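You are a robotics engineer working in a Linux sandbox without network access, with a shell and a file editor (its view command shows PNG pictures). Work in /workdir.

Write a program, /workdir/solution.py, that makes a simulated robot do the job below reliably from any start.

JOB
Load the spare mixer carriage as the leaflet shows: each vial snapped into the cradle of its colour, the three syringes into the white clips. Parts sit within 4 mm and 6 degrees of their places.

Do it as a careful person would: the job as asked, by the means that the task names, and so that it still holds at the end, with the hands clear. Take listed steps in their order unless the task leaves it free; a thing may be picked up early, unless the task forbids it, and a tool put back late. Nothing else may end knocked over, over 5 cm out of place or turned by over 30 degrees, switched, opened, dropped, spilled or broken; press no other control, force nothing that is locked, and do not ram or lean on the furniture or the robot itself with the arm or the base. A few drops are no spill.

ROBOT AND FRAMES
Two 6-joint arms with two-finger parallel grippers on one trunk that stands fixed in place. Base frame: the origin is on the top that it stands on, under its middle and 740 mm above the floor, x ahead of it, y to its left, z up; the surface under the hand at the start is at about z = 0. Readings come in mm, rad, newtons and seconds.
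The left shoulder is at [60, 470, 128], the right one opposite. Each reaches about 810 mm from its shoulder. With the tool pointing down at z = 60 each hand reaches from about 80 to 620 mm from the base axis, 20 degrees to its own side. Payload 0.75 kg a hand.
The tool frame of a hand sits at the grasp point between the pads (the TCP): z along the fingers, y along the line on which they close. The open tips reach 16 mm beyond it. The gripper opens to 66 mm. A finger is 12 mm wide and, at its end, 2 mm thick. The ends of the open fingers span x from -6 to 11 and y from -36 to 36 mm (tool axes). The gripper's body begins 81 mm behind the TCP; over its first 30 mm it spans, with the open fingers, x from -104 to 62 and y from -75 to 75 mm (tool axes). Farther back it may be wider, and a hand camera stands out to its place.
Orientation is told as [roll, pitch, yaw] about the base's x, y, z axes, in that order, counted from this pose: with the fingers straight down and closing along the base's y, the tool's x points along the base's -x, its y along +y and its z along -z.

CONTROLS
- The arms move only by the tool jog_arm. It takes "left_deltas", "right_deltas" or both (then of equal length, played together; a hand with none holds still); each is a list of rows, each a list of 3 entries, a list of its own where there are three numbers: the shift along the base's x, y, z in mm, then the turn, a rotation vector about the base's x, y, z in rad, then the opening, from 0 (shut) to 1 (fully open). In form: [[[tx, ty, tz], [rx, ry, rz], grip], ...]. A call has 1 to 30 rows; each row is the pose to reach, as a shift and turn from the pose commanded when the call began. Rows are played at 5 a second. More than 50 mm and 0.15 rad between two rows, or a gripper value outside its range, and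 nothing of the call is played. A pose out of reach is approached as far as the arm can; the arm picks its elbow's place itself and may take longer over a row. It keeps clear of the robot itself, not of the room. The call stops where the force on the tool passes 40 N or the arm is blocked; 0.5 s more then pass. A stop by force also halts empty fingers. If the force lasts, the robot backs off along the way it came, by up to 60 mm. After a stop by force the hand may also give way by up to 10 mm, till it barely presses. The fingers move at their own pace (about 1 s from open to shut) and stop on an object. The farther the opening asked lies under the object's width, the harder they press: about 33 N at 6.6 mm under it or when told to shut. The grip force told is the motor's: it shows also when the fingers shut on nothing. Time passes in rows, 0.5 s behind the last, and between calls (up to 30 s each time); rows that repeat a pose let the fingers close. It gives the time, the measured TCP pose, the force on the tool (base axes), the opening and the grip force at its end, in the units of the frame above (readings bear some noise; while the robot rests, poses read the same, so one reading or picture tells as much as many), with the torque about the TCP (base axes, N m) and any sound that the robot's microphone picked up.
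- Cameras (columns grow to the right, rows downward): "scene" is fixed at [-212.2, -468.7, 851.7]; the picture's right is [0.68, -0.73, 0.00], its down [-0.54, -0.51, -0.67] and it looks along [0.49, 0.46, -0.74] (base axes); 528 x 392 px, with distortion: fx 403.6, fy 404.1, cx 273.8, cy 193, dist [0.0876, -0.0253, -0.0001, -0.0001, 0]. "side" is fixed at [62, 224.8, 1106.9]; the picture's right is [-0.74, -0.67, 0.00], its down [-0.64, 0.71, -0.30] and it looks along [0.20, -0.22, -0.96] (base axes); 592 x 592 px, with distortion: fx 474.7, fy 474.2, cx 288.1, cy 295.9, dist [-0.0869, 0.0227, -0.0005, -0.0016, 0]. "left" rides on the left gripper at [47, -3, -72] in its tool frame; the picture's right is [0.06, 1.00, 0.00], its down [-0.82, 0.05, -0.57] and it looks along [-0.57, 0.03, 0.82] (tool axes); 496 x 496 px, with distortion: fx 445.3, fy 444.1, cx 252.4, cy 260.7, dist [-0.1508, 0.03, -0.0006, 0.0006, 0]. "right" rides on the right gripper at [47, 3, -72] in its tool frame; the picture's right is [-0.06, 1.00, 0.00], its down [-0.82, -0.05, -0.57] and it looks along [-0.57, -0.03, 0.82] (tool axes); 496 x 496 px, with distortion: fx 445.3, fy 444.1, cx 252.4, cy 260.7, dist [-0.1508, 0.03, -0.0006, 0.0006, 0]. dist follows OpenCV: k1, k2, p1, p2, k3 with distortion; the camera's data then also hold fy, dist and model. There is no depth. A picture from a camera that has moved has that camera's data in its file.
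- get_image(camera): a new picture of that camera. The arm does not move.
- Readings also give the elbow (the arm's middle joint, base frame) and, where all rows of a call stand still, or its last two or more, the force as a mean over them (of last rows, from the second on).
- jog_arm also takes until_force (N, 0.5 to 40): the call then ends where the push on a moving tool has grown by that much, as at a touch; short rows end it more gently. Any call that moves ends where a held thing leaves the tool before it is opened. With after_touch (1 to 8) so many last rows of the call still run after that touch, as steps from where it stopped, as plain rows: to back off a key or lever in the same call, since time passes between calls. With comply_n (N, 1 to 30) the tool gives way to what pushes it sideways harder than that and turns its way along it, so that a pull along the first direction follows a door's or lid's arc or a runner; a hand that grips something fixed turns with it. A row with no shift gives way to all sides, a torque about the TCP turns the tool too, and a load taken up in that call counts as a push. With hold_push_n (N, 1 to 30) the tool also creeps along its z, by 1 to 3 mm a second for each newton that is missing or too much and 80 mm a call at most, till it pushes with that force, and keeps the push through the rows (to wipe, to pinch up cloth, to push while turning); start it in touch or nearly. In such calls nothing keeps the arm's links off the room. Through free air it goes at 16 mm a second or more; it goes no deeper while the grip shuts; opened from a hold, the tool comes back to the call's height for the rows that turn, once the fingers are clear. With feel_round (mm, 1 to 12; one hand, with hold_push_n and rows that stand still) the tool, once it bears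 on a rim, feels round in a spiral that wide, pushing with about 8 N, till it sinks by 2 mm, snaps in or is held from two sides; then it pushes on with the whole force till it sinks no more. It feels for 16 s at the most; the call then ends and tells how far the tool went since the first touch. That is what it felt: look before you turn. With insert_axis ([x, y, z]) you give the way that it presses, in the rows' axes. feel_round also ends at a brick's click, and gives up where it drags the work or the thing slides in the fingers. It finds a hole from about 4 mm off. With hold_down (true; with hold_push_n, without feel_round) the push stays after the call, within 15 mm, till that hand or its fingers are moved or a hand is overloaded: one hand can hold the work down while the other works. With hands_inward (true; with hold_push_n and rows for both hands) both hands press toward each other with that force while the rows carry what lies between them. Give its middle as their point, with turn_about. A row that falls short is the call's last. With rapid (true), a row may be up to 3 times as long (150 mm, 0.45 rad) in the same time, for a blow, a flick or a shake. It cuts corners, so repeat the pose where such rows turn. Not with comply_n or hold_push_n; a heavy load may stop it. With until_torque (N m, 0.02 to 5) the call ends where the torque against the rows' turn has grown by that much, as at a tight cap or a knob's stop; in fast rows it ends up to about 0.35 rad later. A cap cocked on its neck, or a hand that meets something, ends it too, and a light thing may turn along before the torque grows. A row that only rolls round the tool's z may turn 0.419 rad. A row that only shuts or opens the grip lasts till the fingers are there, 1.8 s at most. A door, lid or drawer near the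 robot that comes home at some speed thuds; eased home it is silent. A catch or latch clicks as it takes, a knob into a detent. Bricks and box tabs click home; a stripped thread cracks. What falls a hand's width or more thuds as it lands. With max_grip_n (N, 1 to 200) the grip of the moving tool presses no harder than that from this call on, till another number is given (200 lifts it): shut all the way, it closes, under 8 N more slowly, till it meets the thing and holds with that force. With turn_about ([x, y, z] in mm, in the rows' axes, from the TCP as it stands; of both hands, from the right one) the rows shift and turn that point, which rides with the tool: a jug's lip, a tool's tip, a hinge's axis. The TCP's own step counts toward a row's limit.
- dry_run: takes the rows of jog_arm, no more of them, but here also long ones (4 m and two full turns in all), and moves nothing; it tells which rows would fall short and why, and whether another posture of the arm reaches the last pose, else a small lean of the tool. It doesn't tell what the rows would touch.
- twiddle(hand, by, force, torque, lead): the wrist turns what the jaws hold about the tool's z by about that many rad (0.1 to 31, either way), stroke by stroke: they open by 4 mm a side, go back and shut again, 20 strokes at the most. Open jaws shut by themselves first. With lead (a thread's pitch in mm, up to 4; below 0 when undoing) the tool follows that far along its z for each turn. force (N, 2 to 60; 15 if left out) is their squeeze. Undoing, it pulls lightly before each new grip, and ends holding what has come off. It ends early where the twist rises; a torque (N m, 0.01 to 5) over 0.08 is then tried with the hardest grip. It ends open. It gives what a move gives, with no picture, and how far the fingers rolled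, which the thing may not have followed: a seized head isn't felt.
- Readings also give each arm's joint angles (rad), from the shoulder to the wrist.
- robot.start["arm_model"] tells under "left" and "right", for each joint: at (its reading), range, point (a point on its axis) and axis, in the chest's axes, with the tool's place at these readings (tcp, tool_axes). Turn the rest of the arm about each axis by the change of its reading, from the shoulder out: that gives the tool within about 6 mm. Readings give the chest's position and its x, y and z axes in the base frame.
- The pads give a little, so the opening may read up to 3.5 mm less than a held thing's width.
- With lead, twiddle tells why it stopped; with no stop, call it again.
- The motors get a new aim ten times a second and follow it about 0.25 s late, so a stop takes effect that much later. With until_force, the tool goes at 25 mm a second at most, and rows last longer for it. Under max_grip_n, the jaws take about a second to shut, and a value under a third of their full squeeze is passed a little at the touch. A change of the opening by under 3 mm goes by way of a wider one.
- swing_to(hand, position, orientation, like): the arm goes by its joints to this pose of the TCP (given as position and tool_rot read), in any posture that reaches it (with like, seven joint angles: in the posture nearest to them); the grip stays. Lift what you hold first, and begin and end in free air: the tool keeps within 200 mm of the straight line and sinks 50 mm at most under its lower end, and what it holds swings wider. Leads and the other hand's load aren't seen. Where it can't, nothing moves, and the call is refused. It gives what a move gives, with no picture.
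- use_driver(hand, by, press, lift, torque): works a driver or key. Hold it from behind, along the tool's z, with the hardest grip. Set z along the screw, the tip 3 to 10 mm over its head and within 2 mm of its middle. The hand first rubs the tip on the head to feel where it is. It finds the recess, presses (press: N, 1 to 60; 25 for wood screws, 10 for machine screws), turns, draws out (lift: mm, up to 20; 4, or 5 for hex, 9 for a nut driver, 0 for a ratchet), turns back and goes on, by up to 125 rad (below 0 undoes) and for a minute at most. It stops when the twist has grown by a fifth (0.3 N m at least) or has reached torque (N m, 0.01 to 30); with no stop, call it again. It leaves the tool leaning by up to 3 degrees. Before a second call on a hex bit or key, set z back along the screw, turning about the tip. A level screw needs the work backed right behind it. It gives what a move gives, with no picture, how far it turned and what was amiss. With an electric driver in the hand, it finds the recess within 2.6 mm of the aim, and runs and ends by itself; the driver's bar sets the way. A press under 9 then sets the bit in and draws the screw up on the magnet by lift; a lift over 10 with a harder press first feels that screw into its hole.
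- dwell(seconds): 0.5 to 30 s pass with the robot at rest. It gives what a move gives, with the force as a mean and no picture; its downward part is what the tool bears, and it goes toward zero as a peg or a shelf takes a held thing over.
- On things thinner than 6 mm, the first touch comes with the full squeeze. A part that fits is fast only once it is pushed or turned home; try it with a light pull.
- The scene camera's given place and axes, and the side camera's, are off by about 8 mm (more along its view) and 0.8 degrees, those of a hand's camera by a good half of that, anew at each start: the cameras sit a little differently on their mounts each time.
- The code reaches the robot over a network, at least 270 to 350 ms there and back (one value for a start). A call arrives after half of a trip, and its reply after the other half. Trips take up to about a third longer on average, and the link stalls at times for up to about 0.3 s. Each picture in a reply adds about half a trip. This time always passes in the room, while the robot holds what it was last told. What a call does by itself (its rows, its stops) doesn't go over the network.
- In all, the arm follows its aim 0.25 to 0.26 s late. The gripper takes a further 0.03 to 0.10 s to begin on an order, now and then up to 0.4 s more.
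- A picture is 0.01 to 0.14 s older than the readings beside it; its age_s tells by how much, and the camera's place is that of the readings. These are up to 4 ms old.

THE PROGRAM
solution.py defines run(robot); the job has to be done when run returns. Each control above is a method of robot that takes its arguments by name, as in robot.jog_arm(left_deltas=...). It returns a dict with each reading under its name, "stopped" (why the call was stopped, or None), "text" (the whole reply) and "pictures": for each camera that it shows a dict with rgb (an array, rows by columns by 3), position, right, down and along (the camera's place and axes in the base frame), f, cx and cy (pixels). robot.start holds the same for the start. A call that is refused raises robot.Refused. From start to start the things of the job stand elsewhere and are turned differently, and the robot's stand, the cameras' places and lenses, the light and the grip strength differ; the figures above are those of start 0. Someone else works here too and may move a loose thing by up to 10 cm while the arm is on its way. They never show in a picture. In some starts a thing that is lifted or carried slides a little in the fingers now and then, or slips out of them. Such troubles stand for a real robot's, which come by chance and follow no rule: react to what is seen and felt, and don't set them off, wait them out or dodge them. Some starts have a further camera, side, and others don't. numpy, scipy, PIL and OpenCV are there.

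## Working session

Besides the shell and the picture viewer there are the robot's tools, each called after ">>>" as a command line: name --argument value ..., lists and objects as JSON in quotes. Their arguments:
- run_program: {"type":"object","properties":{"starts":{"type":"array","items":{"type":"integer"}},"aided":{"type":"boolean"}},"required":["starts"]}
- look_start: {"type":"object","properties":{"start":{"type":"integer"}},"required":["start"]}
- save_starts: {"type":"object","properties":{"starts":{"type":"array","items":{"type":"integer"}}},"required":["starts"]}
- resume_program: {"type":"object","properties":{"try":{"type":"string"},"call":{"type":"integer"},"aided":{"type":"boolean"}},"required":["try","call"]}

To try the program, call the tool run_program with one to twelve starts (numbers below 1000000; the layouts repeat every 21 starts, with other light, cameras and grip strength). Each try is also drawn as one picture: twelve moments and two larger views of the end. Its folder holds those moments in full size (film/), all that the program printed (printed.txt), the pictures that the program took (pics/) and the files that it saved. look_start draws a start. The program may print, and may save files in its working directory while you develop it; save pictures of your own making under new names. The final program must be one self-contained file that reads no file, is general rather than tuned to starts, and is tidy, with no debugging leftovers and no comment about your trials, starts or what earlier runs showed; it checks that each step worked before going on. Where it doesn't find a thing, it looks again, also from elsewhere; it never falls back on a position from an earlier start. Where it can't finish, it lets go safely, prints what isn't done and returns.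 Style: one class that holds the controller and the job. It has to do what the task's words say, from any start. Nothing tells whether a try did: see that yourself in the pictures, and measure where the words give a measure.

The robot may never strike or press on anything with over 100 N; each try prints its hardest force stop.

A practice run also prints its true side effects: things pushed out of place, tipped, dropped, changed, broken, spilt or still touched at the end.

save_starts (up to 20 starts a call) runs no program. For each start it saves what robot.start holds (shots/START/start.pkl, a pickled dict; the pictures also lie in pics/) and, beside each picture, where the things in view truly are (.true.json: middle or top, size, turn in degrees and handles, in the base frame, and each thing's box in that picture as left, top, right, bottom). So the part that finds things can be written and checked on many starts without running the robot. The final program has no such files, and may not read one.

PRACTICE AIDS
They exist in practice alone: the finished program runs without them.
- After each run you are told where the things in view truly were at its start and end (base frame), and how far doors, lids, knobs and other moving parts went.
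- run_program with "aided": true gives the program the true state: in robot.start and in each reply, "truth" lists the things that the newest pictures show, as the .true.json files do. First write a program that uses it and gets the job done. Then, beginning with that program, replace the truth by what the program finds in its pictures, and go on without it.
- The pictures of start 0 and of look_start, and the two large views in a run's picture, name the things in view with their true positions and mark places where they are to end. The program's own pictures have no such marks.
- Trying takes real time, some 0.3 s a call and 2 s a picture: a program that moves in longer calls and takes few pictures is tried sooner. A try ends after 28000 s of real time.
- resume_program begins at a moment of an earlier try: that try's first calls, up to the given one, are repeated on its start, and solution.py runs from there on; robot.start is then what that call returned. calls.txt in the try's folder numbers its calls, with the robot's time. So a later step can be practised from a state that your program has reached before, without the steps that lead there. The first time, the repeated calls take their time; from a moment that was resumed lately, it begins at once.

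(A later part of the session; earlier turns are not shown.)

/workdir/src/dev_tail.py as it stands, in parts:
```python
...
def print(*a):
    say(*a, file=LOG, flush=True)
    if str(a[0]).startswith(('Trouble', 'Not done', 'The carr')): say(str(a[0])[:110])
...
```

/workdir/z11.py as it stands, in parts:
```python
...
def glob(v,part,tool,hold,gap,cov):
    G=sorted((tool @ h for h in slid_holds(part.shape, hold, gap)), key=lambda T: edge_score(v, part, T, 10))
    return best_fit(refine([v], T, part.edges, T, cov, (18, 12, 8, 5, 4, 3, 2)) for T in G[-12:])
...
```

```bash
cd /workdir; sed -n 1260,1733p solution.py
```

```text
    def seat_for(self, part):
        """The free seat that the part is nearly in, or else the first free one."""
        others = [other for other in self.parts if other is not part and self.in_seat(other)]
        free = [seat for seat in self.carriage @ np.array(part.seats)
                if all(self.seat_error(other, seat) > 10 for other in others)]
        return min(free, key=lambda seat: min(self.seat_error(part, seat), 20))

    def loose(self, colour=None):
        return [part for part in self.parts if colour in (None, part.colour) and not self.in_seat(part)]

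    def on_carriage(self, part, pose):
        balls = placed(inv(self.carriage) @ pose, part.shape.balls)
        return distance_to(block(frame(), (-96, -423, 50), (20, 51, 160)), balls[:, :3]).min() < 0

    def behind_clips(self, part):
        """Whether the part lies near where the plungers of seated syringes stick out."""
        balls = placed(inv(self.carriage) @ part.pose, part.shape.balls)
        return distance_to(block(frame(), (20, CLIP_Y[-1], 0), (42, CLIP_Y[0], 80)), balls[:, :3]).min() < 40

    def resight(self, view, part, shift, share=.25):
        """Measure a part again near where it is thought to be. A syringe that lay on edge may have fallen flat."""
        if part.pose[2, 2] > .9:
            cov = spread((shift, shift, 2.5), (.7, .7, .01))
        else:
            tilt = 3 if self.on_carriage(part, part.pose) else 1
            cov = spread((2.5, shift, shift), (2, tilt, 3 * part.shape.roll_freedom))
        radius = np.clip(2.5 * shift / pixel_size(view, middle_of(part)), 6, 90)
        roll = roll_of(part, part.pose)
        fit = best_fit(locate_closely(view, part.pose @ spin(Z, turn), cov, part.edges, radius)
                       for turn in ((0, -roll) if abs(roll) > .3 else (0,)))
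        if convincing(fit, share):
            part.pose = fit.pose
        return convincing(fit, share)

    @staticmethod
    def in_full_view(view, part):
        return part.pose is not None and in_sight(view, placed(part.pose, part.shape.balls)[:, :3])[1].all()

    @staticmethod
    def lose(part):
        part.pose, part.last_seen = None, middle_of(part)

    def review(self, due):
        """Look at these parts again, and search for those that are not where they were."""
        while due:
            part, *due = due
            view = part.pose is not None and self.look_at(middle_of(part), 250)
            if view and self.resight(view, part, 5):
                due = [other for other in due if not (self.in_full_view(view, other) and self.resight(view, other, 5))]
            else:
                self.search(part)
        for part in self.loose():
            if part.pose is not None:
                part.pose = levelled(part, part.pose)

    def neighbours(self, points, radius, without):
        """The loose parts that are near these points, or may be."""
        def near(part):
            if part.pose is None:
                return not part.vain_searches
            return any(length(point - middle_of(part)) < radius for point in points)

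        return [part for part in self.loose() if not among(part, without) and near(part)]

    def search(self, part):
        """Look over the table, outward from where the part was last seen, and examine all that resembles it."""
        if part.pose is not None:
            self.lose(part)
        if part.vain_searches == len(SEARCH_LOOKS):
            raise RuntimeError(f"the {part.name} was not found")
        grid = (*part.last_seen[:2], 30) + 150.0 * np.array(list(product(range(-6, 7), range(-11, 12), [0])))
        grid = grid[(np.abs(grid[:, :2] - (360, 0)) < (420, 780)).all(1)]
        views, examined, target = [], [], part.last_seen
        while len(grid):
            nearest = (length(grid - part.last_seen) + .6 * length(grid - target)).argmin()
            target, grid = grid[nearest], np.delete(grid, nearest, 0)
            view = self.look_at(target, *SEARCH_LOOKS[part.vain_searches])
            if not view:
                continue
            views = views[-11:] + [view]
            leads = [(mark_of(part, fit.pose), [fit.pose])
                     for fit in spot_parts(view, part) if self.vacant(part, fit.pose)]
            leads += [(point, []) for point in mark_points(views, part) if self.unexplained(part, point)]
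            for point, hints in leads:
                if all(length(point - old) > 20 for old in examined):
                    examined.append(point)
                    if self.examine(part, point, hints):
                        return
        part.vain_searches += 1

    def examine(self, part, point, hints):
        """Look from three sides at what may be the part, with its mark at this point. Tells whether it is."""
        target = middle_of(part, hints[0]) if hints else point
        views = list(filter(None, (self.look_at(target, 240, aside * DEG) for aside in (75, 0, -75))))
        fit = fit_anyhow(views, part, point, hints)
        if not convincing(fit) or not self.vacant(part, fit.pose):
            return False
        part.pose, part.vain_searches = fit.pose, 0
        return True

    def inspect(self, part):
        """Measure from close above how a part lies in its seat."""
        seat = self.seat_for(part)
        for arm in sorted(self.arms, key=self.parked):
            ways = list(filter(None, self.handling(arm, part, seat, part.shape.grasps)))
            if ways:
                self.go(arm, ways[0].above)
                self.grip(arm, FULL_GAP)
                if self.resight(self.view(self.snap(arm)), part, 3, share=.42):
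                    return
        if not self.examine(part, mark_of(part, part.pose), [part.pose]):
            self.search(part)

    # ------------------------------------------------------------ planning

    def surroundings(self, part, pose):
        """The solids that the hand has to come very near for a part at this pose, and the others."""
        if not self.on_carriage(part, pose):
            return [TABLE], self.solids([part])
        y = (inv(self.carriage) @ pose)[1, 3]
        seated = [other for other in self.parts if other is not part and self.in_seat(other)]
        near = [block(self.carriage, box[:3], box[3:]) for box in CARRIAGE.boxes if box[1] - 130 < y < box[4] + 130]
        near += [rod(other.pose, *piece) for other in seated for piece in other.shape.rods]
        return near, self.solids([part] + seated, ())

    @staticmethod
    def grasp_turns(shape, upright, aboard):
        """Rows of (turn about the part's axis, turn about the tool's axis, cost) by which a grasp may be varied."""
        if shape is SYRINGE:
            return np.array([(0, a * DEG, abs(a) / 2) for a in ((0,) if aboard else (0, -4, 4, -8, 8, -13, 13))])
        if upright:
            return np.array([(a * DEG, 0, 0) for a in range(0, 360, 10)])
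        return np.array([(a * DEG, 0, abs(a) * .6) for a in (0, -8, 8, -16, 16, -28, 28)])

    @staticmethod
    def strain(q):
        """The cost of ways whose postures come near a straight or twisted wrist, or a straight elbow."""
        return (12 * np.maximum(.7 - q[..., 4].min(0), 0) + 10 * np.maximum(.8 - q[..., 2].min(0), 0)
                + .7 * np.abs(q[0, :, 3]) + 25 * np.maximum(np.abs(q[0, :, 5]) - 2.8, 0))

    def handling(self, arm, part, pose, grasps):
        """For each grasp, the best way to have the hand round the part at this pose and to get there, or None."""
        shape, upright, aboard = part.shape, pose[2, 2] > .9, self.on_carriage(part, pose)
        turns = self.grasp_turns(shape, upright, aboard)
        tools = pose @ spin(Z, turns[:, 0]) @ np.array([g.pose for g in grasps])[:, None] @ spin(Z, turns[:, 1])
        near, solids = self.surroundings(part, pose)
        approaches = [(0, (0, shape.release))] if aboard else product((2, 0), enumerate(shape.openings))
        best = [None] * len(grasps)
        for back, (narrower, opening) in approaches:
            away = unit((0, 0, 1) - back * tools[..., :3, 2]) * (55 if aboard else 70 if back or not upright else 90)
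            stations = np.array([tools, frame(away / 2) @ tools, frame(away) @ tools, raised(tools, 55)])
            q = self.joints(arm, stations, spare=.03)
            which, how = np.nonzero(np.isfinite(q[..., 0]).all(0) & (np.abs(q - q[0]).max((0, 3)) < 1))
            if len(which):
                play = np.min([self.room(arm, q[0, which, how], near, gap) for gap in (opening, 2 * shape.radius)], 0)
                which, how = which[play > .5], how[play > .5]
            if not len(which):
                continue
            q = q[:, which, how]
            room = self.room(arm, q.reshape(-1, 6), solids, opening).reshape(4, -1).min(0)
            score = np.interp(room, (0, 5, 12, 20, 40), (-60, -20, -8, -3, 0))
            score -= turns[how, 2] + 3 * narrower ** 2 + (not back) + self.strain(q)
            score -= sum(8 * (np.abs(q[0] - failed).max(1) < .3) for failed in part.failed)
            for i in np.flatnonzero(room > 1):
                g, t = which[i], how[i]
                if best[g] is None or score[i] > best[g].score:
                    best[g] = Bag(score=score[i], tool=inv(pose) @ tools[g, t], away=away[g, t], opening=opening,
                                  pose=pose @ spin(Z, turns[t, 0]), posture=q[0, i], above=q[2, i])
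        return best

    def takes(self, arm, part, pose, grasps):
        """The ways to take a part, as moves that still lack a place to put it."""
        return [Bag(arm=arm, part=part, grasp=g, take=take, score=take.score - g.cost)
                for g, take in zip(grasps, self.handling(arm, part, pose, grasps)) if take]

    def with_put(self, moves, pose, seating):
        """The best of one arm's moves for putting the part at this pose."""
        puts = moves and self.handling(moves[0].arm, moves[0].part, pose, [move.grasp for move in moves])
        return self.best(Bag(**{**vars(move), "score": move.score + put.score}, put=put, seating=seating)
                         for move, put in zip(moves, puts) if put)

    @staticmethod
    def best(moves):
        return max(moves, key=lambda move: move.score, default=Bag(score=-np.inf))

    def direct(self, part, pose):
        """The best move that takes the part from this pose straight to its seat."""
        return self.best(self.with_put(self.takes(arm, part, pose, part.shape.grasps), self.seat_for(part), True)
                         for arm in self.arms)

    def to_table(self, part, choices, at_rest, best):
        """The move to a free spot from where the part is best taken to its seat, if it beats the best move so far."""
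        free = np.min([distance_to(solid, SPOTS) for solid in self.solids([part])], 0)
        travel = length(SPOTS - part.pose[:3, 3]) + length(SPOTS - self.seat_for(part)[:3, 3])
        order = np.argsort(travel - 6 * free.clip(max=120))
        for spot, moves in product(SPOTS[order][free[order] > 82][:50], choices):
            if self.best(moves).score - DETOUR_COST > best.score + 8:
                pose = frame(spot * (1, 1, 0)) @ at_rest
                move = self.with_put(moves, pose, False)
                if move.score - DETOUR_COST > best.score + 6:
                    move.score += max(self.direct(part, pose).score, -150) - DETOUR_COST
                    best = move if move.score > best.score + 1 else best
        return best

    def detour(self, part, best):
        """The move that sets the part down at a handier spot, and less on edge, if it beats the best move so far."""
        shape, unroll = part.shape, spin(Z, -np.clip(roll_of(part, part.pose) / 2, -.3, .3))
        twist = inv(along(part.pose[:3, 3], part.pose[:3, 2])) @ part.pose @ unroll
        grasps = [Bag(**{**vars(g), "pose": inv(twist) @ g.pose}) for g in shape.grasps + shape.rough_grasps]
        choices = [sorted(self.takes(arm, part, part.pose, grasps), key=lambda move: -move.score)[:6]
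                   for arm in self.arms]
        return self.to_table(part, choices, resting(shape, part.pose[2, 2] > .9, twist @ unroll), best)

    def plan_for(self, parts):
        best = self.best(self.direct(part, part.pose) for part in parts)
        for part in parts:
            if best.score < -DETOUR_COST - 8:
                best = self.detour(part, best)
        return best

    def plan(self, parts):
        """The next move for these like parts: one to its seat or to a handier spot, or a neighbour out of the way."""
        parts = ([part for part in parts if self.on_carriage(part, part.pose)]
                 or [part for part in parts if self.behind_clips(part)] or parts)
        best = self.plan_for(parts)
        for other in self.neighbours([middle_of(part) for part in parts], 160, parts):
            move = self.detour(other, best) if best.score < CRAMPED else best
            if move is not best:
                pose, other.pose = other.pose, move.put.pose
                move.score, other.pose = min(move.score, self.plan_for(parts).score) - 8, pose
                best = self.best([best, move])
        if best.score == -np.inf:
            raise RuntimeError(f"no way to get hold of the {parts[0].name}")
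        return best

    # ------------------------------------------------------------ handling

    def measure_hold(self, arm):
        """See how the part sits between the fingers, where it may have slid. Tells whether it was made out."""
        part, tool = arm.held, self.tool(arm)
        if arm.gap < 3:
            raise RuntimeError(f"the {part.name} has left the hand")
        view, cov = self.view(self.snap(arm)), spread((3, .7, 5), (1, 4, 4 * part.shape.roll_freedom))
        fit = locate_closely(view, tool @ arm.hold, cov, part.edges, 40)
        for swing, share in ((24, max(.35, .85 * arm.hold_share)), (88, .35)):
            if not convincing(fit, share):
                guesses = [tool @ hold for hold in slid_holds(part.shape, arm.hold, arm.gap, swing)]
                guesses = sorted(guesses, key=lambda T: edge_score(view, part, T, 10))[-12:]
                slid = filter(None, (refine([view], T, part.edges, T, cov, (18, 12, 8, 5, 4, 3, 2)) for T in guesses))
                slid = best_fit(other for other in slid if between_pads(inv(tool) @ other.pose))
                if slid and (not convincing(fit) or slid.support > 1.07 * fit.support):
                    fit = slid
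        if convincing(fit):
            arm.hold, arm.hold_share = inv(tool) @ fit.pose, fit.share
        part.pose = tool @ arm.hold
        return convincing(fit)

    def pick(self, move):
        """Close in on a part, measuring it on the way, and grip it."""
        arm, part, take = move.arm, move.part, move.take
        planned = part.pose
        self.grip(arm, take.opening)
        part.failed.append(take.posture)
        self.go(arm, take.above)
        arm.way = take
        for share in (.45, 0):
            if not self.resight(self.view(self.snap(arm)), part, 4) or apart(part.pose, planned) > 13:
                raise RuntimeError(f"the {part.name} is not where it was")
            self.slide(arm, frame(share * take.away) @ part.pose @ take.tool, within=2 if share else 3, free=share > 0)
        if apart(self.tool(arm), part.pose @ take.tool) > 7:
            raise RuntimeError(f"the hand does not get round the {part.name}")
        self.grip(arm, 0.0)
        if abs(arm.gap + 1 - 2 * np.interp(move.grasp.z, *part.shape.profile)) > 4.5:
            raise RuntimeError(f"the fingers did not shut on the {part.name}")
        arm.held, arm.hold, arm.hold_share = part, inv(move.grasp.pose), np.inf
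        part.failed.pop()
        if not self.on_carriage(part, part.pose):
            self.draw_out(arm)

    def draw_out(self, arm):
        """If the held part reaches under the carriage or its load, slide it out along the table."""
        tool, part = raised(self.tool(arm), 1), arm.held
        balls = placed(tool, np.r_[placed(arm.hold, part.shape.balls), hand_balls(arm.gap)])
        shifts = directions(10, [0])[:, None] * np.arange(0, 150, 5)[:, None]

        def room(solids, height):
            centres = balls[:, :3] + (0, 0, height) + shifts[:, :, None]
            return np.array([(distance_to(solid, centres) - balls[:, 3]).min(2) for solid in solids])

        overhead = [block(self.carriage, CARRIAGE.hull[0][:3], CARRIAGE.hull[0][3:])]
        overhead += [rod(other.pose, *other.shape.rods[0]) for other in self.parts if self.in_seat(other)]
        lifting = np.min([room(overhead, height) for height in (0, 25, 50)], (0, 1))
        if lifting[0, 0] < 5:
            sliding = room(self.solids([part]), 0)
            reached = np.isfinite(self.joints(arm, frame(shifts) @ tool)[..., 0])
            passable = (reached & (sliding > np.minimum(sliding[..., :1], 7) - 2).all(0)).cumprod(1)
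            ways = shifts[passable * lifting > np.clip((passable * lifting).max() - 1, 0, 10)]
            if not len(ways):
                raise RuntimeError(f"the {part.name} cannot be drawn out from under the carriage")
            overstretched = np.isnan(self.joints(arm, frame(ways) @ raised(tool, 50))[:, 0])
            way = ways[(length(ways) + length(np.cross(ways, part.pose[:3, 2])) + 40 * overstretched).argmin()]
            self.slide(arm, frame(way) @ tool, pace=6, free=False)

    def press(self, arm, goal, force):
        """Go to the goal, push there with this force, and ease off."""
        self.slide(arm, goal, pace=5, free=False)
        q = self.nearest_joints(arm, goal)
        torque = load_torques(arm.side, q, force, gravity=0.0) * np.r_[np.linspace(.2, 1, 5), 1, 1][:, None]
        trend = np.clip(torque[-1] / .4, -1, 1)
        self.jog(arm, links(arm.side, self.command_for(arm, q, trend) + SOFTNESS * torque)[2])
        self.jog(arm, links(arm.side, self.command_for(arm, arm.q[None]))[2])

    def carry(self, arm, pose, way):
        """Lift the held part clear and bring it above this pose."""
        if arm.way:
            rise = max(2, arm.way.pose[2, 3] + 50 - (self.tool(arm) @ arm.hold)[2, 3])
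            self.slide(arm, raised(self.tool(arm), rise), slack=np.inf)
        arm.way = None
        self.go(arm, self.joints(arm, raised(pose, 50) @ inv(arm.hold)))
        arm.way = way

    def check_hold(self, arm, seat):
        """Measure the hold, and make sure that the hand can take the part into the seat with it."""
        part = arm.held
        if not self.measure_hold(arm):
            raise RuntimeError(f"the {part.name} cannot be made out in the hand")
        q = self.joints(arm, np.array([raised(seat, height) for height in (4, 40)]) @ inv(arm.hold))
        near, others = self.surroundings(part, seat)
        if not all(self.room(arm, q, near + others, gap).min() > -1 for gap in (arm.gap, part.shape.release)):
            raise RuntimeError(f"the {part.name} has slid too far in the fingers")

    def lower_in(self, arm, way):
        """Take the held part down through its clips. A vial goes in short of the rear wall, lest it catch on that."""
        over, touching, *deeper = [raised(way.pose, height) @ frame((0, 0, short))
                                   for short, height in arm.held.shape.way_in]
        self.carry(arm, deeper[-1], way)
        self.check_hold(arm, way.pose)
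        for _ in range(3):
            hold = arm.hold
            self.slide(arm, over @ inv(hold), within=1.3)
            self.check_hold(arm, way.pose)
            if apart(hold, arm.hold) < 2:
                break
        self.slide(arm, touching @ inv(arm.hold), pace=4, within=2.2, free=False)
        for pose in deeper[:-1]:
            self.slide(arm, pose @ inv(arm.hold), pace=4, free=False)
        self.press(arm, deeper[-1] @ inv(arm.hold), (0, 0, -8))

    def seat(self, move):
        """Snap the held part into its clips, push it home and let go."""
        arm, part, seat = move.arm, move.part, move.put.pose
        for _ in range(4):
            if self.seat_error(part, seat) >= NEARLY_SEATED:
                self.lower_in(arm, move.put)
            self.measure_hold(arm)
            if self.seat_error(part, seat) < NEARLY_SEATED:
                self.press(arm, seat @ frame((0, 0, -part.shape.beyond)) @ inv(arm.hold), part.shape.push)
                return self.release(arm, move.put)
        raise RuntimeError(f"the {part.name} does not go in")

    def set_down(self, move):
        arm, pose = move.arm, move.put.pose
        self.carry(arm, pose, move.put)
        self.measure_hold(arm)
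        self.slide(arm, raised(pose, 12) @ inv(arm.hold), pace=8, free=False)
        self.measure_hold(arm)
        self.press(arm, pose @ inv(arm.hold), (0, 0, -5))
        self.release(arm, move.put)

    def release(self, arm, way):
        self.grip(arm, way.opening)
        arm.held.pose, arm.held = self.tool(arm) @ arm.hold, None
        self.withdraw(arm, way)

    def withdraw(self, arm, way):
        path = self.line_to(arm, frame(way.away * .6) @ self.tool(arm))
        if (self.tool(arm, way.above) - self.tool(arm))[:3, 3] @ unit(way.away) < .7 * length(way.away):
            path = path[:0]
        arm.way = None
        self.follow(arm, np.vstack([path, way.above]), pace=12)

    def recover(self, arm):
        """Get the hand clear after a mishap, and put what it still holds on the table."""
        self.jog(arm, [arm.aim] * 6)
        part = arm.held
        if part:
            part.pose = self.tool(arm) @ arm.hold
        if part and arm.gap > 3:
            self.measure_hold(arm)
            moves = [Bag(arm=arm, part=part, grasp=Bag(pose=inv(arm.hold)), score=0.0)]
            twist = spin(Z, -np.arctan2(arm.hold[2, 1], arm.hold[2, 0]))
            rests = [raised(resting(part.shape, upright, twist), height)
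                     for height, upright in product((0, 4, 10), (part.shape is VIAL, False))]
            hanging = spin(Y, np.pi) @ arm.hold
            for at_rest in rests + [raised(hanging, max(18, -lowest(part, hanging)))]:
                move = self.to_table(part, [moves], at_rest, self.best([]))
                if move.score > -np.inf:
                    return self.set_down(move)
            raise RuntimeError(f"there is no place to put the {part.name} down")
        if part:
            self.lose(part)
            arm.held = None
        if arm.way:
            self.grip(arm, arm.way.opening)
            self.withdraw(arm, arm.way)

    # ------------------------------------------------------------ the whole job

    def advance(self, colour):
        """Look at the parts of this colour and at what stands round them, and make the next move."""
        def found():
            return [part for part in self.loose(colour) if part.pose is not None]

        due = [part for part in self.loose(colour) if not part.vain_searches] or self.loose(colour)[:1]
        self.review(due)
        near = self.neighbours([middle_of(part) for part in found()], 300, due)
        self.review(near)
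        if not found():
            return
        move = self.plan(found())
        unchecked = [] if move.seating else self.neighbours([move.put.pose[:3, 3]], 300, due + near)
        if unchecked:
            self.review(unchecked)
            move = self.plan(found())
        self.pick(move)
        if move.seating:
            self.seat(move)
            self.inspect(move.part)
        else:
            self.set_down(move)

    def attempt(self, action, *arguments):
        """Do an action, and tell whether it went through."""
        try:
            action(*arguments)
            return True
        except self.troubles as trouble:
            print(f"Trouble: {trouble}")
            return False

    def clear_hands(self):
        return all(any(self.attempt(self.recover, arm) for _ in range(3)) for arm in self.arms if arm.held or arm.way)

    def load(self, colour):
        for _ in range(ATTEMPTS * len(self.loose(colour))):
            if not self.attempt(self.advance, colour) and not self.clear_hands():
                break
            if not self.loose(colour):
                return
        raise RuntimeError(f"the {self.loose(colour)[0].name} could not be loaded")

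    def load_all(self):
        """Load the parts in the leaflet's order, then check them all and put right what has shifted."""
        self.survey()
        for _ in range(3):
            for colour in (*COLOURS, "purple"):
                if self.loose(colour):
                    self.load(colour)
            for part in sorted(self.parts, key=lambda part: part.pose[1, 3]):
                self.inspect(part)
            if not self.loose():
                break

    def work(self):
        self.attempt(self.load_all)
        self.clear_hands()
        for arm in self.arms:
            self.attempt(self.park, arm)
        left = [part.name for part in self.loose()]
        print(f"Not done, not in place: {', '.join(left)}." if left else "The carriage is loaded.")


def run(robot):
    Loader(robot).work()
```

```bash
cd /workdir; sed -n 800,1260p solution.py
```

```text
            total[keep] += found[pixels[keep, 1].astype(int), pixels[keep, 0].astype(int)]
        paper, table = total.T.reshape(2, len(grid), -1)
        return np.where(inside, paper - 2 * table, .3 * table - 2 * paper).sum(1)

    grid = np.array(list(product(range(-20, 381, 30), range(-700, 401, 40), range(-30, 31, 15))), float)
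    for size in (1, 1, .5, .5, .25, .125):
        score = scores(grid)
        best = grid[score.argmax()]
        grid = best + size * np.array(list(product(range(-30, 31, 15), (-20, 0, 20), range(-10, 11, 5))))
    return poses(best), score.max()


# ---------------------------------------------------------------- the job

PARKED = np.array([-.35, -.4, 1.6, 0, 1.9, 0])
SWEEP = ([(turn, -.49, 1.76, 0, 2.05, 0) for turn in (-.25, .35, .9, 1.4)]
         + [(turn, .1, 1.16, 0, 1.97, 0) for turn in (1.3, .9, .5, .1)])
# For each arm: where along the carriage to look, from how far, along which heading and how steeply.
CLOSE_LOOKS = (
    [(-190, 220, 0, 55), (-40, 190, -75, 45), (-20, 190, 195, 75), (-120, 190, 180, 85), (-200, 190, 180, 85)],
    [(-180, 220, 15, 55), (-330, 190, 0, 55), (-350, 190, 75, 55), (-340, 170, 180, 65), (-260, 190, 180, 85)])
# For each search for a part: from how far to look, how far from aside and how steeply.
SEARCH_LOOKS = [(330, 0.0, 75 * DEG), (300, 80 * DEG, 65 * DEG), (300, -80 * DEG, 65 * DEG)]
SPOTS = np.array([(x, y, 20) for x in range(140, 521, 40) for y in range(-460, 461, 40)], float)
MARGIN = 25.0                           # room kept while travelling
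DETOUR_COST = 12.0                      # what a move loses in score by setting the part down on the way
CRAMPED = -42.0                         # under this score, neighbours are moved aside if that helps
NEARLY_SEATED = 9.0                     # this near to its seat, a part is through the clips
ATTEMPTS = 10                           # moves and mishaps allowed for each part
TABLE_COLOUR = np.array([135, 152, 154])


class Loader:
    """Drives the arms and does the job.

    A part's pose is None while it is lost. An arm's hold is the pose of its held part in the tool frame, and its way
    is set while the hand is down among the things. A move is an arm and a grasp, with the ways to take and put a part.
    """

    def __init__(self, robot):
        self.robot = robot
        self.arms = [Bag(name=name, side=side, offsets=np.zeros(6), shift=np.zeros(3), mount=nominal_mount(side),
                         opening=FULL_GAP, held=None, way=None, gain=np.ones(3), finger_fits=[], sightings=[],
                         lag=np.zeros((6, 3)), lag_cov=np.tile(np.diag([.03, .12, .15]) * DEG, (6, 1, 1)) ** 2)
                     for name, side in (("left", -1), ("right", 1))]
        self.carriage = self.leaflet = None
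        self.parts = [Bag(name=f"{colour} vial", colour=colour, shape=VIAL, seats=[along((-28, y, 74.8), (-1, 0, 0))])
                      for colour, y in CRADLE_Y.items()]
        clips = [along((-2.25, y, 70.7), (-1, 0, 0)) for y in CLIP_Y]
        self.parts += [Bag(name="syringe", colour="purple", shape=SYRINGE, seats=clips) for _ in clips]
        for part in self.parts:
            part.edges = partial(part_edges, part.shape, part.colour)
            part.pose, part.last_seen, part.failed, part.vain_searches = None, None, [], 0
        self.troubles = (RuntimeError, ValueError, robot.Refused)
        self.read(robot.start)

    # ------------------------------------------------------------ moving

    def read(self, reply):
        for arm in self.arms:
            if arm.name + "_position" in reply:
                turn = Rotation.from_euler("xyz", reply[arm.name + "_tool_rot"]).as_matrix() * (-1, 1, -1)
                arm.q = solve_joints(arm.side, frame(reply[arm.name + "_position"], turn))
                arm.gap = reply[arm.name + "_finger_gap"]
        return reply

    def tool(self, arm, q=None):
        """Where the tool truly is at these joint readings."""
        return frame(arm.shift) @ links(arm.side, (arm.q if q is None else q) + arm.offsets)[2]

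    def joints(self, arm, tool, spare=0.0):
        """The joint readings at which the tool truly has these poses; NaN where it cannot."""
        true = solve_joints(arm.side, frame(-arm.shift) @ tool)
        q = true - arm.offsets
        within = (np.minimum(q, true) > JOINT_LOW + spare) & (np.maximum(q, true) < JOINT_HIGH - spare)
        return np.where(within.all(-1, keepdims=True), q, np.nan)

    def nearest_joints(self, arm, tool):
        """The joint readings, not far from the present ones, at which the tool comes nearest to this pose."""
        q = self.joints(arm, tool)
        if np.abs(q - arm.q).max() < 2:
            return q
        limits = JOINT_LOW - arm.offsets.clip(max=0), JOINT_HIGH - arm.offsets.clip(min=0)
        return least_squares(lambda q: difference(tool, self.tool(arm, q)), arm.q.clip(*limits), bounds=limits).x

    def lag_terms(self, arm, q, trend):
        torque = load_torques(arm.side, q, (0, 0, -arm.held.shape.weight if arm.held else 0))
        return np.stack(np.broadcast_arrays(torque, trend, 1.0), -1)

    def command_for(self, arm, q, trend=0.0):
        """The command at which the soft joints come to rest at q, when they get there moving with that trend."""
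        return q - (self.lag_terms(arm, q, trend) * (arm.lag + np.c_[SOFTNESS, -FRICTION, np.zeros(6)])).sum(-1)

    def learn_lag(self, arm, wanted, trend):
        """Kalman step for each joint's sag, friction and offset."""
        terms = self.lag_terms(arm, wanted, trend)
        arm.lag_cov = arm.lag_cov + (np.diag([.002, .025, .035]) * DEG) ** 2
        pull = np.einsum("jab,jb->ja", arm.lag_cov, terms)
        gain = pull / ((pull * terms).sum(1) + (.07 * DEG) ** 2)[:, None] * np.abs(trend)[:, None]
        arm.lag = arm.lag + gain * np.clip(arm.q - wanted, -.4 * DEG, .4 * DEG)[:, None]
        arm.lag_cov = arm.lag_cov - gain[:, :, None] * pull[:, None]

    def sync(self, arm):
        """Give the arm a known command at the place where it is."""
        q = self.command_for(arm, arm.q)
        arm.aim = links(arm.side, q)[2]
        self.read(self.robot.swing_to(
            hand=arm.name, position=arm.aim[:3, 3].tolist(), like=np.insert(q, 2, 0).tolist(),
            orientation=Rotation.from_matrix(arm.aim[:3, :3] * (-1, 1, -1)).as_euler("xyz").tolist()))

    def jog(self, arm, aims):
        """Command these tool poses, one a row."""
        for first in range(0, len(aims), 30):
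            rows = [[(T[:3, 3] - arm.aim[:3, 3]).tolist(), rotvec(T[:3, :3] @ arm.aim[:3, :3].T).tolist(),
                     arm.opening / FULL_GAP] for T in aims[first:first + 30]]
            reply = self.read(self.robot.jog_arm(**{arm.name + "_deltas": rows}))
            arm.aim = aims[first + len(rows) - 1]
            if reply["stopped"] or "out of reach" in reply["text"]:
                self.sync(arm)
                if reply["stopped"]:
                    raise RuntimeError(f"the {arm.name} arm was {reply['stopped']}")
                return

    def grip(self, arm, opening):
        if opening != arm.opening:
            arm.opening = opening
            self.jog(arm, [arm.aim] * 2)

    def follow(self, arm, path, pace=30.0, free=True):
        """Go through these postures at up to pace mm a row, leading each joint by its sag and friction."""
        path = np.vstack([arm.q, path])
        fine = np.vstack([path[:1]] + [np.linspace(a, b, 21)[1:] for a, b in zip(path, path[1:])])
        tools = self.tool(arm, fine)
        turn = np.linalg.norm(np.diff(tools[:, :3, :3], axis=0), axis=(1, 2)) / 2 ** .5
        turn = np.maximum(turn, np.abs(np.diff(fine, axis=0)).max(1))
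        effort = np.r_[0, np.cumsum(np.maximum(length(np.diff(tools[:, :3, 3], axis=0)), 280 * turn))] / pace
        rows = np.arange(int(effort[-1]) + (3 if effort[-1] > 1 else 1))
        speed = np.minimum(rows, rows[::-1]).clip(max=2) + 1
        q = np.stack([np.interp(np.cumsum(speed) / speed.sum() * effort[-1], effort, column) for column in fine.T], 1)
        q = np.vstack([q, q[-1], q[-1]])
        trend = np.zeros_like(q)
        for i, change in enumerate(np.diff(np.vstack([arm.q, q[:-1]]), axis=0)):
            trend[i] = np.where(np.abs(change) > .02 * DEG, np.sign(change), trend[i - 1])
        self.jog(arm, links(arm.side, self.command_for(arm, q, trend))[2])
        if free:
            self.learn_lag(arm, q[-1], trend[-2])

    def line_to(self, arm, goal, slack=np.inf):
        """Postures along the straight line to a tool pose; at the joints' limits they may leave it by the slack."""
        start = self.tool(arm)
        shift, turn = goal[:3, 3] - start[:3, 3], rotvec(goal[:3, :3] @ start[:3, :3].T)
        shares = np.linspace(0, 1, int(length(shift) / 12) + 2)[1:]
        tools = [frame(start[:3, 3] + t * shift, rot(t * turn) @ start[:3, :3]) for t in shares]
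        path = np.array([self.nearest_joints(arm, tool) for tool in tools])
        if max(map(apart, tools, self.tool(arm, path))) > slack:
            raise RuntimeError(f"the {arm.name} arm does not reach that far")
        return path

    def slide(self, arm, goal, pace=12.0, within=np.inf, free=True, slack=2.0):
        """Move the tool straight to a pose, and correct it till it is that near; free says that it touches nothing."""
        for _ in range(5 if free else 2):
            self.follow(arm, self.line_to(arm, goal, slack), pace, free)
            if apart(goal, self.tool(arm)) < within:
                break

    # ------------------------------------------------------------ keeping clear

    def solids(self, without=(), boxes=CARRIAGE.hull):
        """All that the arms must keep off, but for the table."""
        solids = ROBOT_BODY + (self.leaflet or [UNSEEN])
        if self.carriage is not None:
            solids = solids + [block(self.carriage, box[:3], box[3:]) for box in boxes]
        return solids + [rod(part.pose, *piece) for part in self.parts for piece in part.shape.rods
                         if part.pose is not None and not among(part, without)]

    def balls(self, arm, q, gap, load=None):
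        """Balls that cover the hand with its load, and those that cover the links, for each posture."""
        upper, fore, tool = links(arm.side, np.atleast_2d(q) + arm.offsets)
        hand = hand_balls(gap) if load is None else np.r_[load, hand_balls(gap)]
        return placed(frame(arm.shift) @ tool, hand), placed(fore, FOREARM_BALLS), placed(upper, UPPER_ARM_BALLS)

    def room(self, arm, q, solids, gap=FULL_GAP, load=None):
        """Least distance of the arm from the solids, from the other arm and from itself, for each posture."""
        hand, fore, upper = self.balls(arm, q, gap, load)
        moving = np.concatenate([hand, fore], 1)
        other = self.other(arm)
        gaps = [(distance_to(solid, moving[..., :3]) - moving[..., 3]).min(1) for solid in solids]
        gaps += [ball_gap(moving, np.concatenate(self.balls(other, PARKED, FULL_GAP), 1)) - 10,
                 ball_gap(hand, upper), ball_gap(hand[:, :-3], fore) + 15]
        return np.min(gaps, 0)

    def other(self, arm):
        return self.arms[arm is self.arms[0]]

    def route(self, arm, goal):
        """Postures that lead to the goal with room to spare, over the things on the table where that can be done."""
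        solids, start = self.solids([arm.held]) + [TABLE], arm.q
        load = placed(arm.hold, arm.held.shape.balls) if arm.held else None
        ends, end_room = self.tool(arm, np.array([start, goal])), self.room(arm, [start, goal], solids, arm.gap, load)

        def spare(vias):
            path = [start] + vias + [goal]
            q = np.vstack([np.linspace(a, b, int(length((b - a) * (3, 3, 3, 1.5, 1.5, 1)) / .1) + 2)
                           for a, b in zip(path, path[1:])])
            gone = length(self.tool(arm, q)[:, None, :3, 3] - ends[:, :3, 3])
            needed = np.minimum(MARGIN, (end_room - 3 + .12 * gone).min(1))
            return (self.room(arm, q, solids, arm.gap, load) - needed).min()

        def above(q, height):
            hand = self.balls(arm, q, arm.gap, load)[0][0]
            rise = max(0, height - (hand[:, 2] - hand[:, 3]).min())
            lifted = self.joints(arm, raised(self.tool(arm, q), rise))
            return q - (0, rise / 400, 0, 0, 0, 0) if np.isnan(lifted[0]) else lifted

        def choices():
            if length(ends[0, :3, 3] - ends[1, :3, 3]) < 100:
                yield []
            for height in (145, 200, 290):
                yield [above(start, height), above(goal, height)]
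            rng = np.random.default_rng(0)
            for _ in range(80):
                a, b = above(start, rng.uniform(60, 260)), above(goal, rng.uniform(60, 260))
                middle = a + (b - a) * rng.uniform(0, 1, 6) + rng.normal((0, -.25, 0, 0, 0, 0), .25)
                yield [a, middle.clip(JOINT_LOW + .1, JOINT_HIGH - .1), b]

        best, most = None, -MARGIN / 2
        for vias in choices():
            left = spare(vias)
            if left > most:
                best, most = vias + [goal], left
            if left >= 0:
                break
        if best is None:
            raise RuntimeError(f"no free way for the {arm.name} arm")
        return best

    def go(self, arm, goal):
        """Travel to a posture, with the other arm parked."""
        if np.isnan(goal).any():
            raise RuntimeError(f"the {arm.name} arm does not reach that far")
        if goal is not PARKED:
            self.park(self.other(arm))
        self.follow(arm, self.route(arm, np.array(goal)))
        if apart(self.tool(arm), self.tool(arm, goal)) > MARGIN:
            self.sync(arm)
            raise RuntimeError(f"the {arm.name} arm did not arrive")

    @staticmethod
    def parked(arm):
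        return np.abs(arm.q - PARKED).max() < 3 * DEG

    def park(self, arm):
        if not self.parked(arm):
            self.go(arm, PARKED)

    # ------------------------------------------------------------ looking

    def snap(self, arm):
        return Bag(arm=arm, q=arm.q, gap=arm.gap, picture=self.robot.get_image(camera=arm.name)["pictures"][arm.name])

    def view(self, shot, calibrated=True):
        tool = self.tool(shot.arm, shot.q)
        view = make_view(shot.picture, tool @ shot.arm.mount, shot.arm.gain, self.carriage if calibrated else None)
        for s in (-1, 1):
            root = [(20, s * (shot.gap / 2 + 28), -42), (-20, s * (shot.gap / 2 + 35), -45)]
            cover(view, apply(tool, packed(outline(np.r_[finger_corners(shot.gap, s), root]))[0]))
        return view

    def viewpoint(self, arm, target, distance, heading=None, pitch=65 * DEG):
        """The free posture with an open view of the target that comes nearest to the wishes, or None."""
        grid = np.array(list(product((1, 1.25, 1.6, 2), np.arange(0, 360, 15) * DEG, np.arange(35, 90, 10) * DEG)))
        cameras = gaze(target, distance * grid[:, 0], grid[:, 1], grid[:, 2])
        q = self.joints(arm, cameras @ inv(arm.mount), spare=.05)
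        cost = 3 * grid[:, 0] + 2 * np.abs(grid[:, 2] - pitch) + .3 * length(q - arm.q)
        cost += 3 * np.maximum(.7 - q[:, 4], 0)
        if heading is not None:
            cost += 2 * np.abs((grid[:, 1] - heading + np.pi) % (2 * np.pi) - np.pi)
        order = np.argsort(cost)[:np.isfinite(cost).sum()]
        solids = self.solids()
        for first in range(0, len(order), 40):
            some = order[first:first + 40]
            sight = np.linspace(target, cameras[some, :3, 3], 16)[5:]
            good = np.min([distance_to(solid, sight).min(0) for solid in solids], 0) > 10
            good &= self.room(arm, q[some], solids + [LOOSE_LAYER]) > MARGIN + 5
            if good.any():
                return q[some[good][0]]
        return None

    def look(self, arm, target, distance, heading=None, pitch=65 * DEG):
        q = self.viewpoint(arm, target, distance, heading, pitch)
        if q is None:
            return None
        self.grip(arm, FULL_GAP)
        self.go(arm, q)
        return self.snap(arm)

    def look_at(self, target, distance, aside=0.0, pitch=65 * DEG):
        """A view of the target by the arm that suits, or None; aside turns it from that arm's own heading."""
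        for arm in sorted(self.arms, key=lambda arm: arm.side * target[1] + 250 * self.parked(arm)):
            heading = np.arctan2(target[1] + 470 * arm.side, target[0] - 60)
            shot = self.look(arm, target, distance, heading + aside, pitch)
            if shot:
                return self.view(shot)
        return None

    def sweep(self, arm, change):
        shots = []
        for q in SWEEP:
            self.go(arm, np.add(q, change))
            shots.append(self.snap(arm))
        return shots

    # ------------------------------------------------------------ calibration

    def balance(self, arm, shots):
        """Take the camera's colour cast and brightness out, by the bluer half of what it saw, which is the table."""
        pixels = np.concatenate([np.asarray(shot.picture["rgb"])[:170:6, ::6].reshape(-1, 3) for shot in shots]) + 1.0
        pixels = pixels[pixels.sum(1) > .7 * np.median(pixels.sum(1))]
        blueness = pixels[:, 2] / pixels[:, 0]
        arm.gain = TABLE_COLOUR / np.median(pixels[blueness > np.median(blueness)], 0)

    def sight_fingers(self, arm):
        """Measure how the camera sits on the hand."""
        prior, edges = inv(nominal_mount(arm.side)), finger_edges(arm.gap)
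        guesses = [frame((0, 0, back)) @ prior for back in range(-15, 16, 5)]
        view = make_view(self.snap(arm).picture, frame())
        fit = locate(view, prior, carry_over(spread((3, 3, 7), .6), prior), lambda eye: edges, 50, guesses)
        if fit and fit.share > .4:
            arm.finger_fits.append((fit.pose, self.weights(fit, spread(.2, .2))))

    @staticmethod
    def weights(fit, noise):
        return np.linalg.inv(np.linalg.cholesky(4 * np.linalg.inv(fit.info + 1e-4 * np.eye(6)) + noise))

    def sight_carriage(self, shot):
        """Measure the carriage in a picture, going by its colour tags and by what is known so far."""
        view, arm, tool = self.view(shot, calibrated=False), shot.arm, self.tool(shot.arm, shot.q)
        fit = best_fit(locate_closely(view, pose, carry_over(spread(20, 4), inv(tool) @ pose), carriage_edges, 30)
                       for pose in (guess_carriage(view), self.carriage) if pose is not None)
        if not fit or fit.share < .35 or fit.support < 80:
            return False
        noise = carry_over(spread(.4, .12), inv(tool) @ fit.pose)
        arm.sightings.append((shot.q, view.into @ fit.pose, self.weights(fit, noise)))
        return True

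    def calibrate(self):
        """Solve for the carriage's place and each arm's joint offsets and camera mount from all sightings."""
        scale = np.r_[np.array([1, 1, 1, 3, 3, 4]) * DEG, 1.5, 1.5, 1.5, 2.5, 2.5, 6, np.ones(3) * .4 * DEG]

        def misfit(values):
            self.carriage = frame((*values[:2], 0)) @ spin(Z, values[2] * DEG)
            errors = [values[3:]]
            for arm, own in zip(self.arms, values[3:].reshape(2, -1) * scale):
                arm.offsets, arm.shift, arm.mount = own[:6], own[6:9], nominal_mount(arm.side) @ step(own[9:])
                pairs = [(weights, inv(T) @ inv(arm.mount)) for T, weights in arm.finger_fits]
                if arm.sightings:
                    q, T, weights = packed(arm.sightings)
                    pairs += zip(weights, np.linalg.inv(self.tool(arm, q) @ arm.mount @ T) @ self.carriage)
                if pairs:
                    weights, off = packed(pairs)
                    off = np.c_[off[:, :3, 3], rotvec(off[:, :3, :3])]
                    errors.append(np.einsum("nab,nb->na", weights, off).ravel())
            return np.concatenate(errors)

        known = [np.r_[arm.offsets, arm.shift, unstep(inv(nominal_mount(arm.side)) @ arm.mount)] / scale
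                 for arm in self.arms]
        values = np.r_[self.carriage[:2, 3], unstep(self.carriage)[5] / DEG, np.concatenate(known)]
        for loss in ("soft_l1", "cauchy"):
            values = least_squares(misfit, values, loss=loss, f_scale=3, max_nfev=30, ftol=1e-5).x
        misfit(values)

    def survey(self):
        """Look over the table with both hands, find the things on it, and calibrate the arms on the carriage."""
        for arm in self.arms:
            self.sync(arm)
        for arm in self.arms:
            self.park(arm)
        for arm, opening in product(self.arms, (30.0, FULL_GAP)):
            self.grip(arm, opening)
            self.sight_fingers(arm)
        shots = []
        for change in (0, (-.2, 0, 0, 0, -.15, .6)):
            for arm in self.arms:
                shots += self.sweep(arm, change)
                self.balance(arm, [shot for shot in shots if shot.arm is arm])
            sightings = self.find_carriage(shots)
            if sightings and self.find_leaflet(shots) and sightings > 2:
                break
        if self.leaflet is None:
            raise RuntimeError("the carriage was not found")
        self.find_parts(shots)
        for arm, wishes in zip(self.arms[::-1], CLOSE_LOOKS[::-1]):
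            self.calibrate_closely(arm, wishes)

    def calibrate_closely(self, arm, wishes):
        """Calibrate on close pictures of the carriage, and on more from elsewhere if too few of them show it."""
        enough = len(arm.sightings) + 3
        for change in (0, (0, 70, 25, 0), (0, 30, -25, -10)):
            for y, distance, heading, pitch in np.add(wishes, change):
                shot = self.look(arm, apply(self.carriage, (-40, y, 65)), distance, heading * DEG, pitch * DEG)
                if shot and self.sight_carriage(shot):
                    self.calibrate()
            if len(arm.sightings) >= enough:
                return
        raise RuntimeError(f"the {arm.name} camera does not make out the carriage")

    def find_carriage(self, shots):
        """Calibrate on the carriage in these pictures, roughly and then anew. Tells in how many it was made out."""
        if not sum(self.sight_carriage(shot) for shot in shots):
            return 0
        poses = [self.tool(arm, q) @ arm.mount @ T for arm in self.arms for q, T, _ in arm.sightings]
        self.carriage = step(np.median([unstep(pose) for pose in poses], 0))
        self.calibrate()
        for arm in self.arms:
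            arm.sightings = []
        seen = sum(self.sight_carriage(shot) for shot in shots)
        self.calibrate()
        return seen

    def find_leaflet(self, shots):
        """Fence off the leaflet, its stand, and all that lies far behind the carriage. Tells whether it showed well."""
        foot, score = guess_leaflet([self.view(shot) for shot in shots], self.carriage)
        self.leaflet = [block(foot @ spin(Y, LEAFLET_LEAN), (-6, -214, -30), (110, 214, 302)),
                        block(foot, (100, -214, -30), (197, 214, 200)),
                        block(self.carriage, (410, -2000, -500), (900, 2000, 2000))]
        return score > 80

    def find_parts(self, shots):
        kinds = {part.colour: part for part in self.parts}
        spotted = [{colour: spot_parts(view, part) for colour, part in kinds.items()} for view in map(self.view, shots)]
        for part in self.parts:
            fit = best_fit(fit for fits in spotted for fit in fits[part.colour] if self.vacant(part, fit.pose))
            part.pose, part.last_seen = fit and levelled(part, fit.pose), apply(self.carriage, (0, -190, 0))

    def unexplained(self, part, point):
        """Whether paint of the part's colour at this point is neither a tag, nor on the leaflet, nor another part."""
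        known = [mark_of(other, other.pose) for other in self.parts if other is not part and other.pose is not None]
        if part.shape is VIAL:
            known += [apply(self.carriage, (x, CRADLE_Y[part.colour] + y, z))
                      for x, z in (TAG, (18, 72)) for y in (-10, 0, 10)]
        return all(length(point - mark) > 11 for mark in known) and distance_to(self.leaflet[0], point) > 0

    def vacant(self, part, pose):
        """Whether the part can be at this pose without being something else that is known."""
        return self.unexplained(part, mark_of(part, pose)) and all(
            distance_to(rod(other.pose, *other.shape.rods[0]), middle_of(part, pose)) > 0
            for other in self.parts if other is not part and other.pose is not None)

    # ------------------------------------------------------------ keeping track of the parts

    def seat_error(self, part, seat):
        """How far a part is from a seat: its distance or its turn, whichever is more, with 6 degrees as 4 mm."""
        off = inv(seat) @ part.pose
        roll = np.arcsin(min(abs(off[0, 1]), 1)) * (part.shape is SYRINGE)
        return max(length(off[:3, 3]), np.hypot(np.arccos(min(off[2, 2], 1)), roll) / DEG * 2 / 3)

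    def in_seat(self, part):
        return part.pose is not None and any(
            self.seat_error(part, self.carriage @ seat) < part.shape.tolerance for seat in part.seats)

    def seat_for(self, part):
```

```bash
cd /workdir/runs/030_start66; python3 - <<'E'
import glob,cv2,numpy as np,os
f=sorted(glob.glob('pics/*left*.png')+glob.glob('pics/*right*.png')); print(len(f))
f=f[-42:]
ims=[]
for x in f:
    im=cv2.resize(cv2.imread(x),(200,200),interpolation=cv2.INTER_AREA)
    cv2.putText(im,os.path.basename(x)[:5],(3,16),0,.55,(0,255,255),2); ims.append(im)
while len(ims)%7: ims.append(np.zeros_like(ims[0]))
cv2.imwrite('/workdir/v/a.png',np.vstack([np.hstack(ims[i:i+7]) for i in range(0,len(ims),7)]))
E
```

```text
140
```

View /workdir/v/a.png

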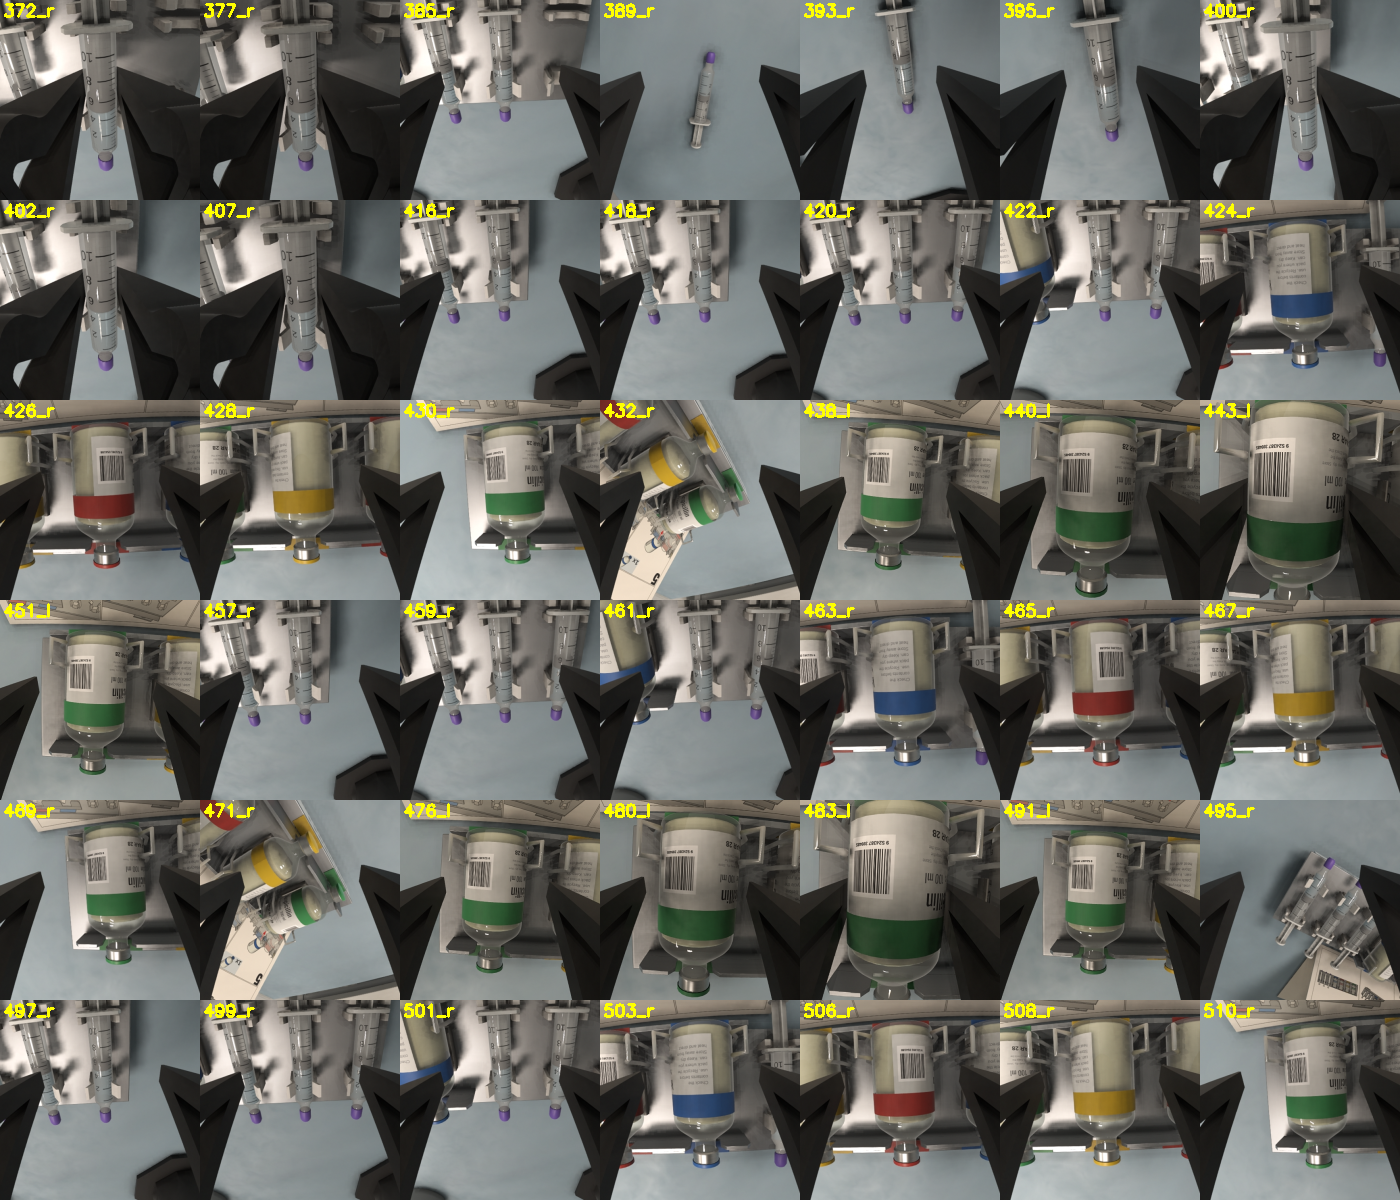

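```bash
cd /workdir; cat > lastpics.py <<'E'
# lastpics.py RUN camera from to
import glob,cv2,numpy as np,os,sys
f=sorted(sum([glob.glob(f'runs/{sys.argv[1]}/pics/*{c}*.png') for c in sys.argv[2].split(',')],[])); print(len(f))
f=f[int(sys.argv[3]):int(sys.argv[4]) or None]
ims=[]
for x in f:
    im=cv2.resize(cv2.imread(x),(200,200),interpolation=cv2.INTER_AREA)
    cv2.putText(im,os.path.basename(x)[:5],(3,16),0,.55,(0,255,255),2); ims.append(im)
while len(ims)%7: ims.append(np.zeros_like(ims[0]))
cv2.imwrite('/workdir/v/a.png',np.vstack([np.hstack(ims[i:i+7]) for i in range(0,len(ims),7)]))
E
python3 lastpics.py 030_start62 right 16 44
```

```text
48
```

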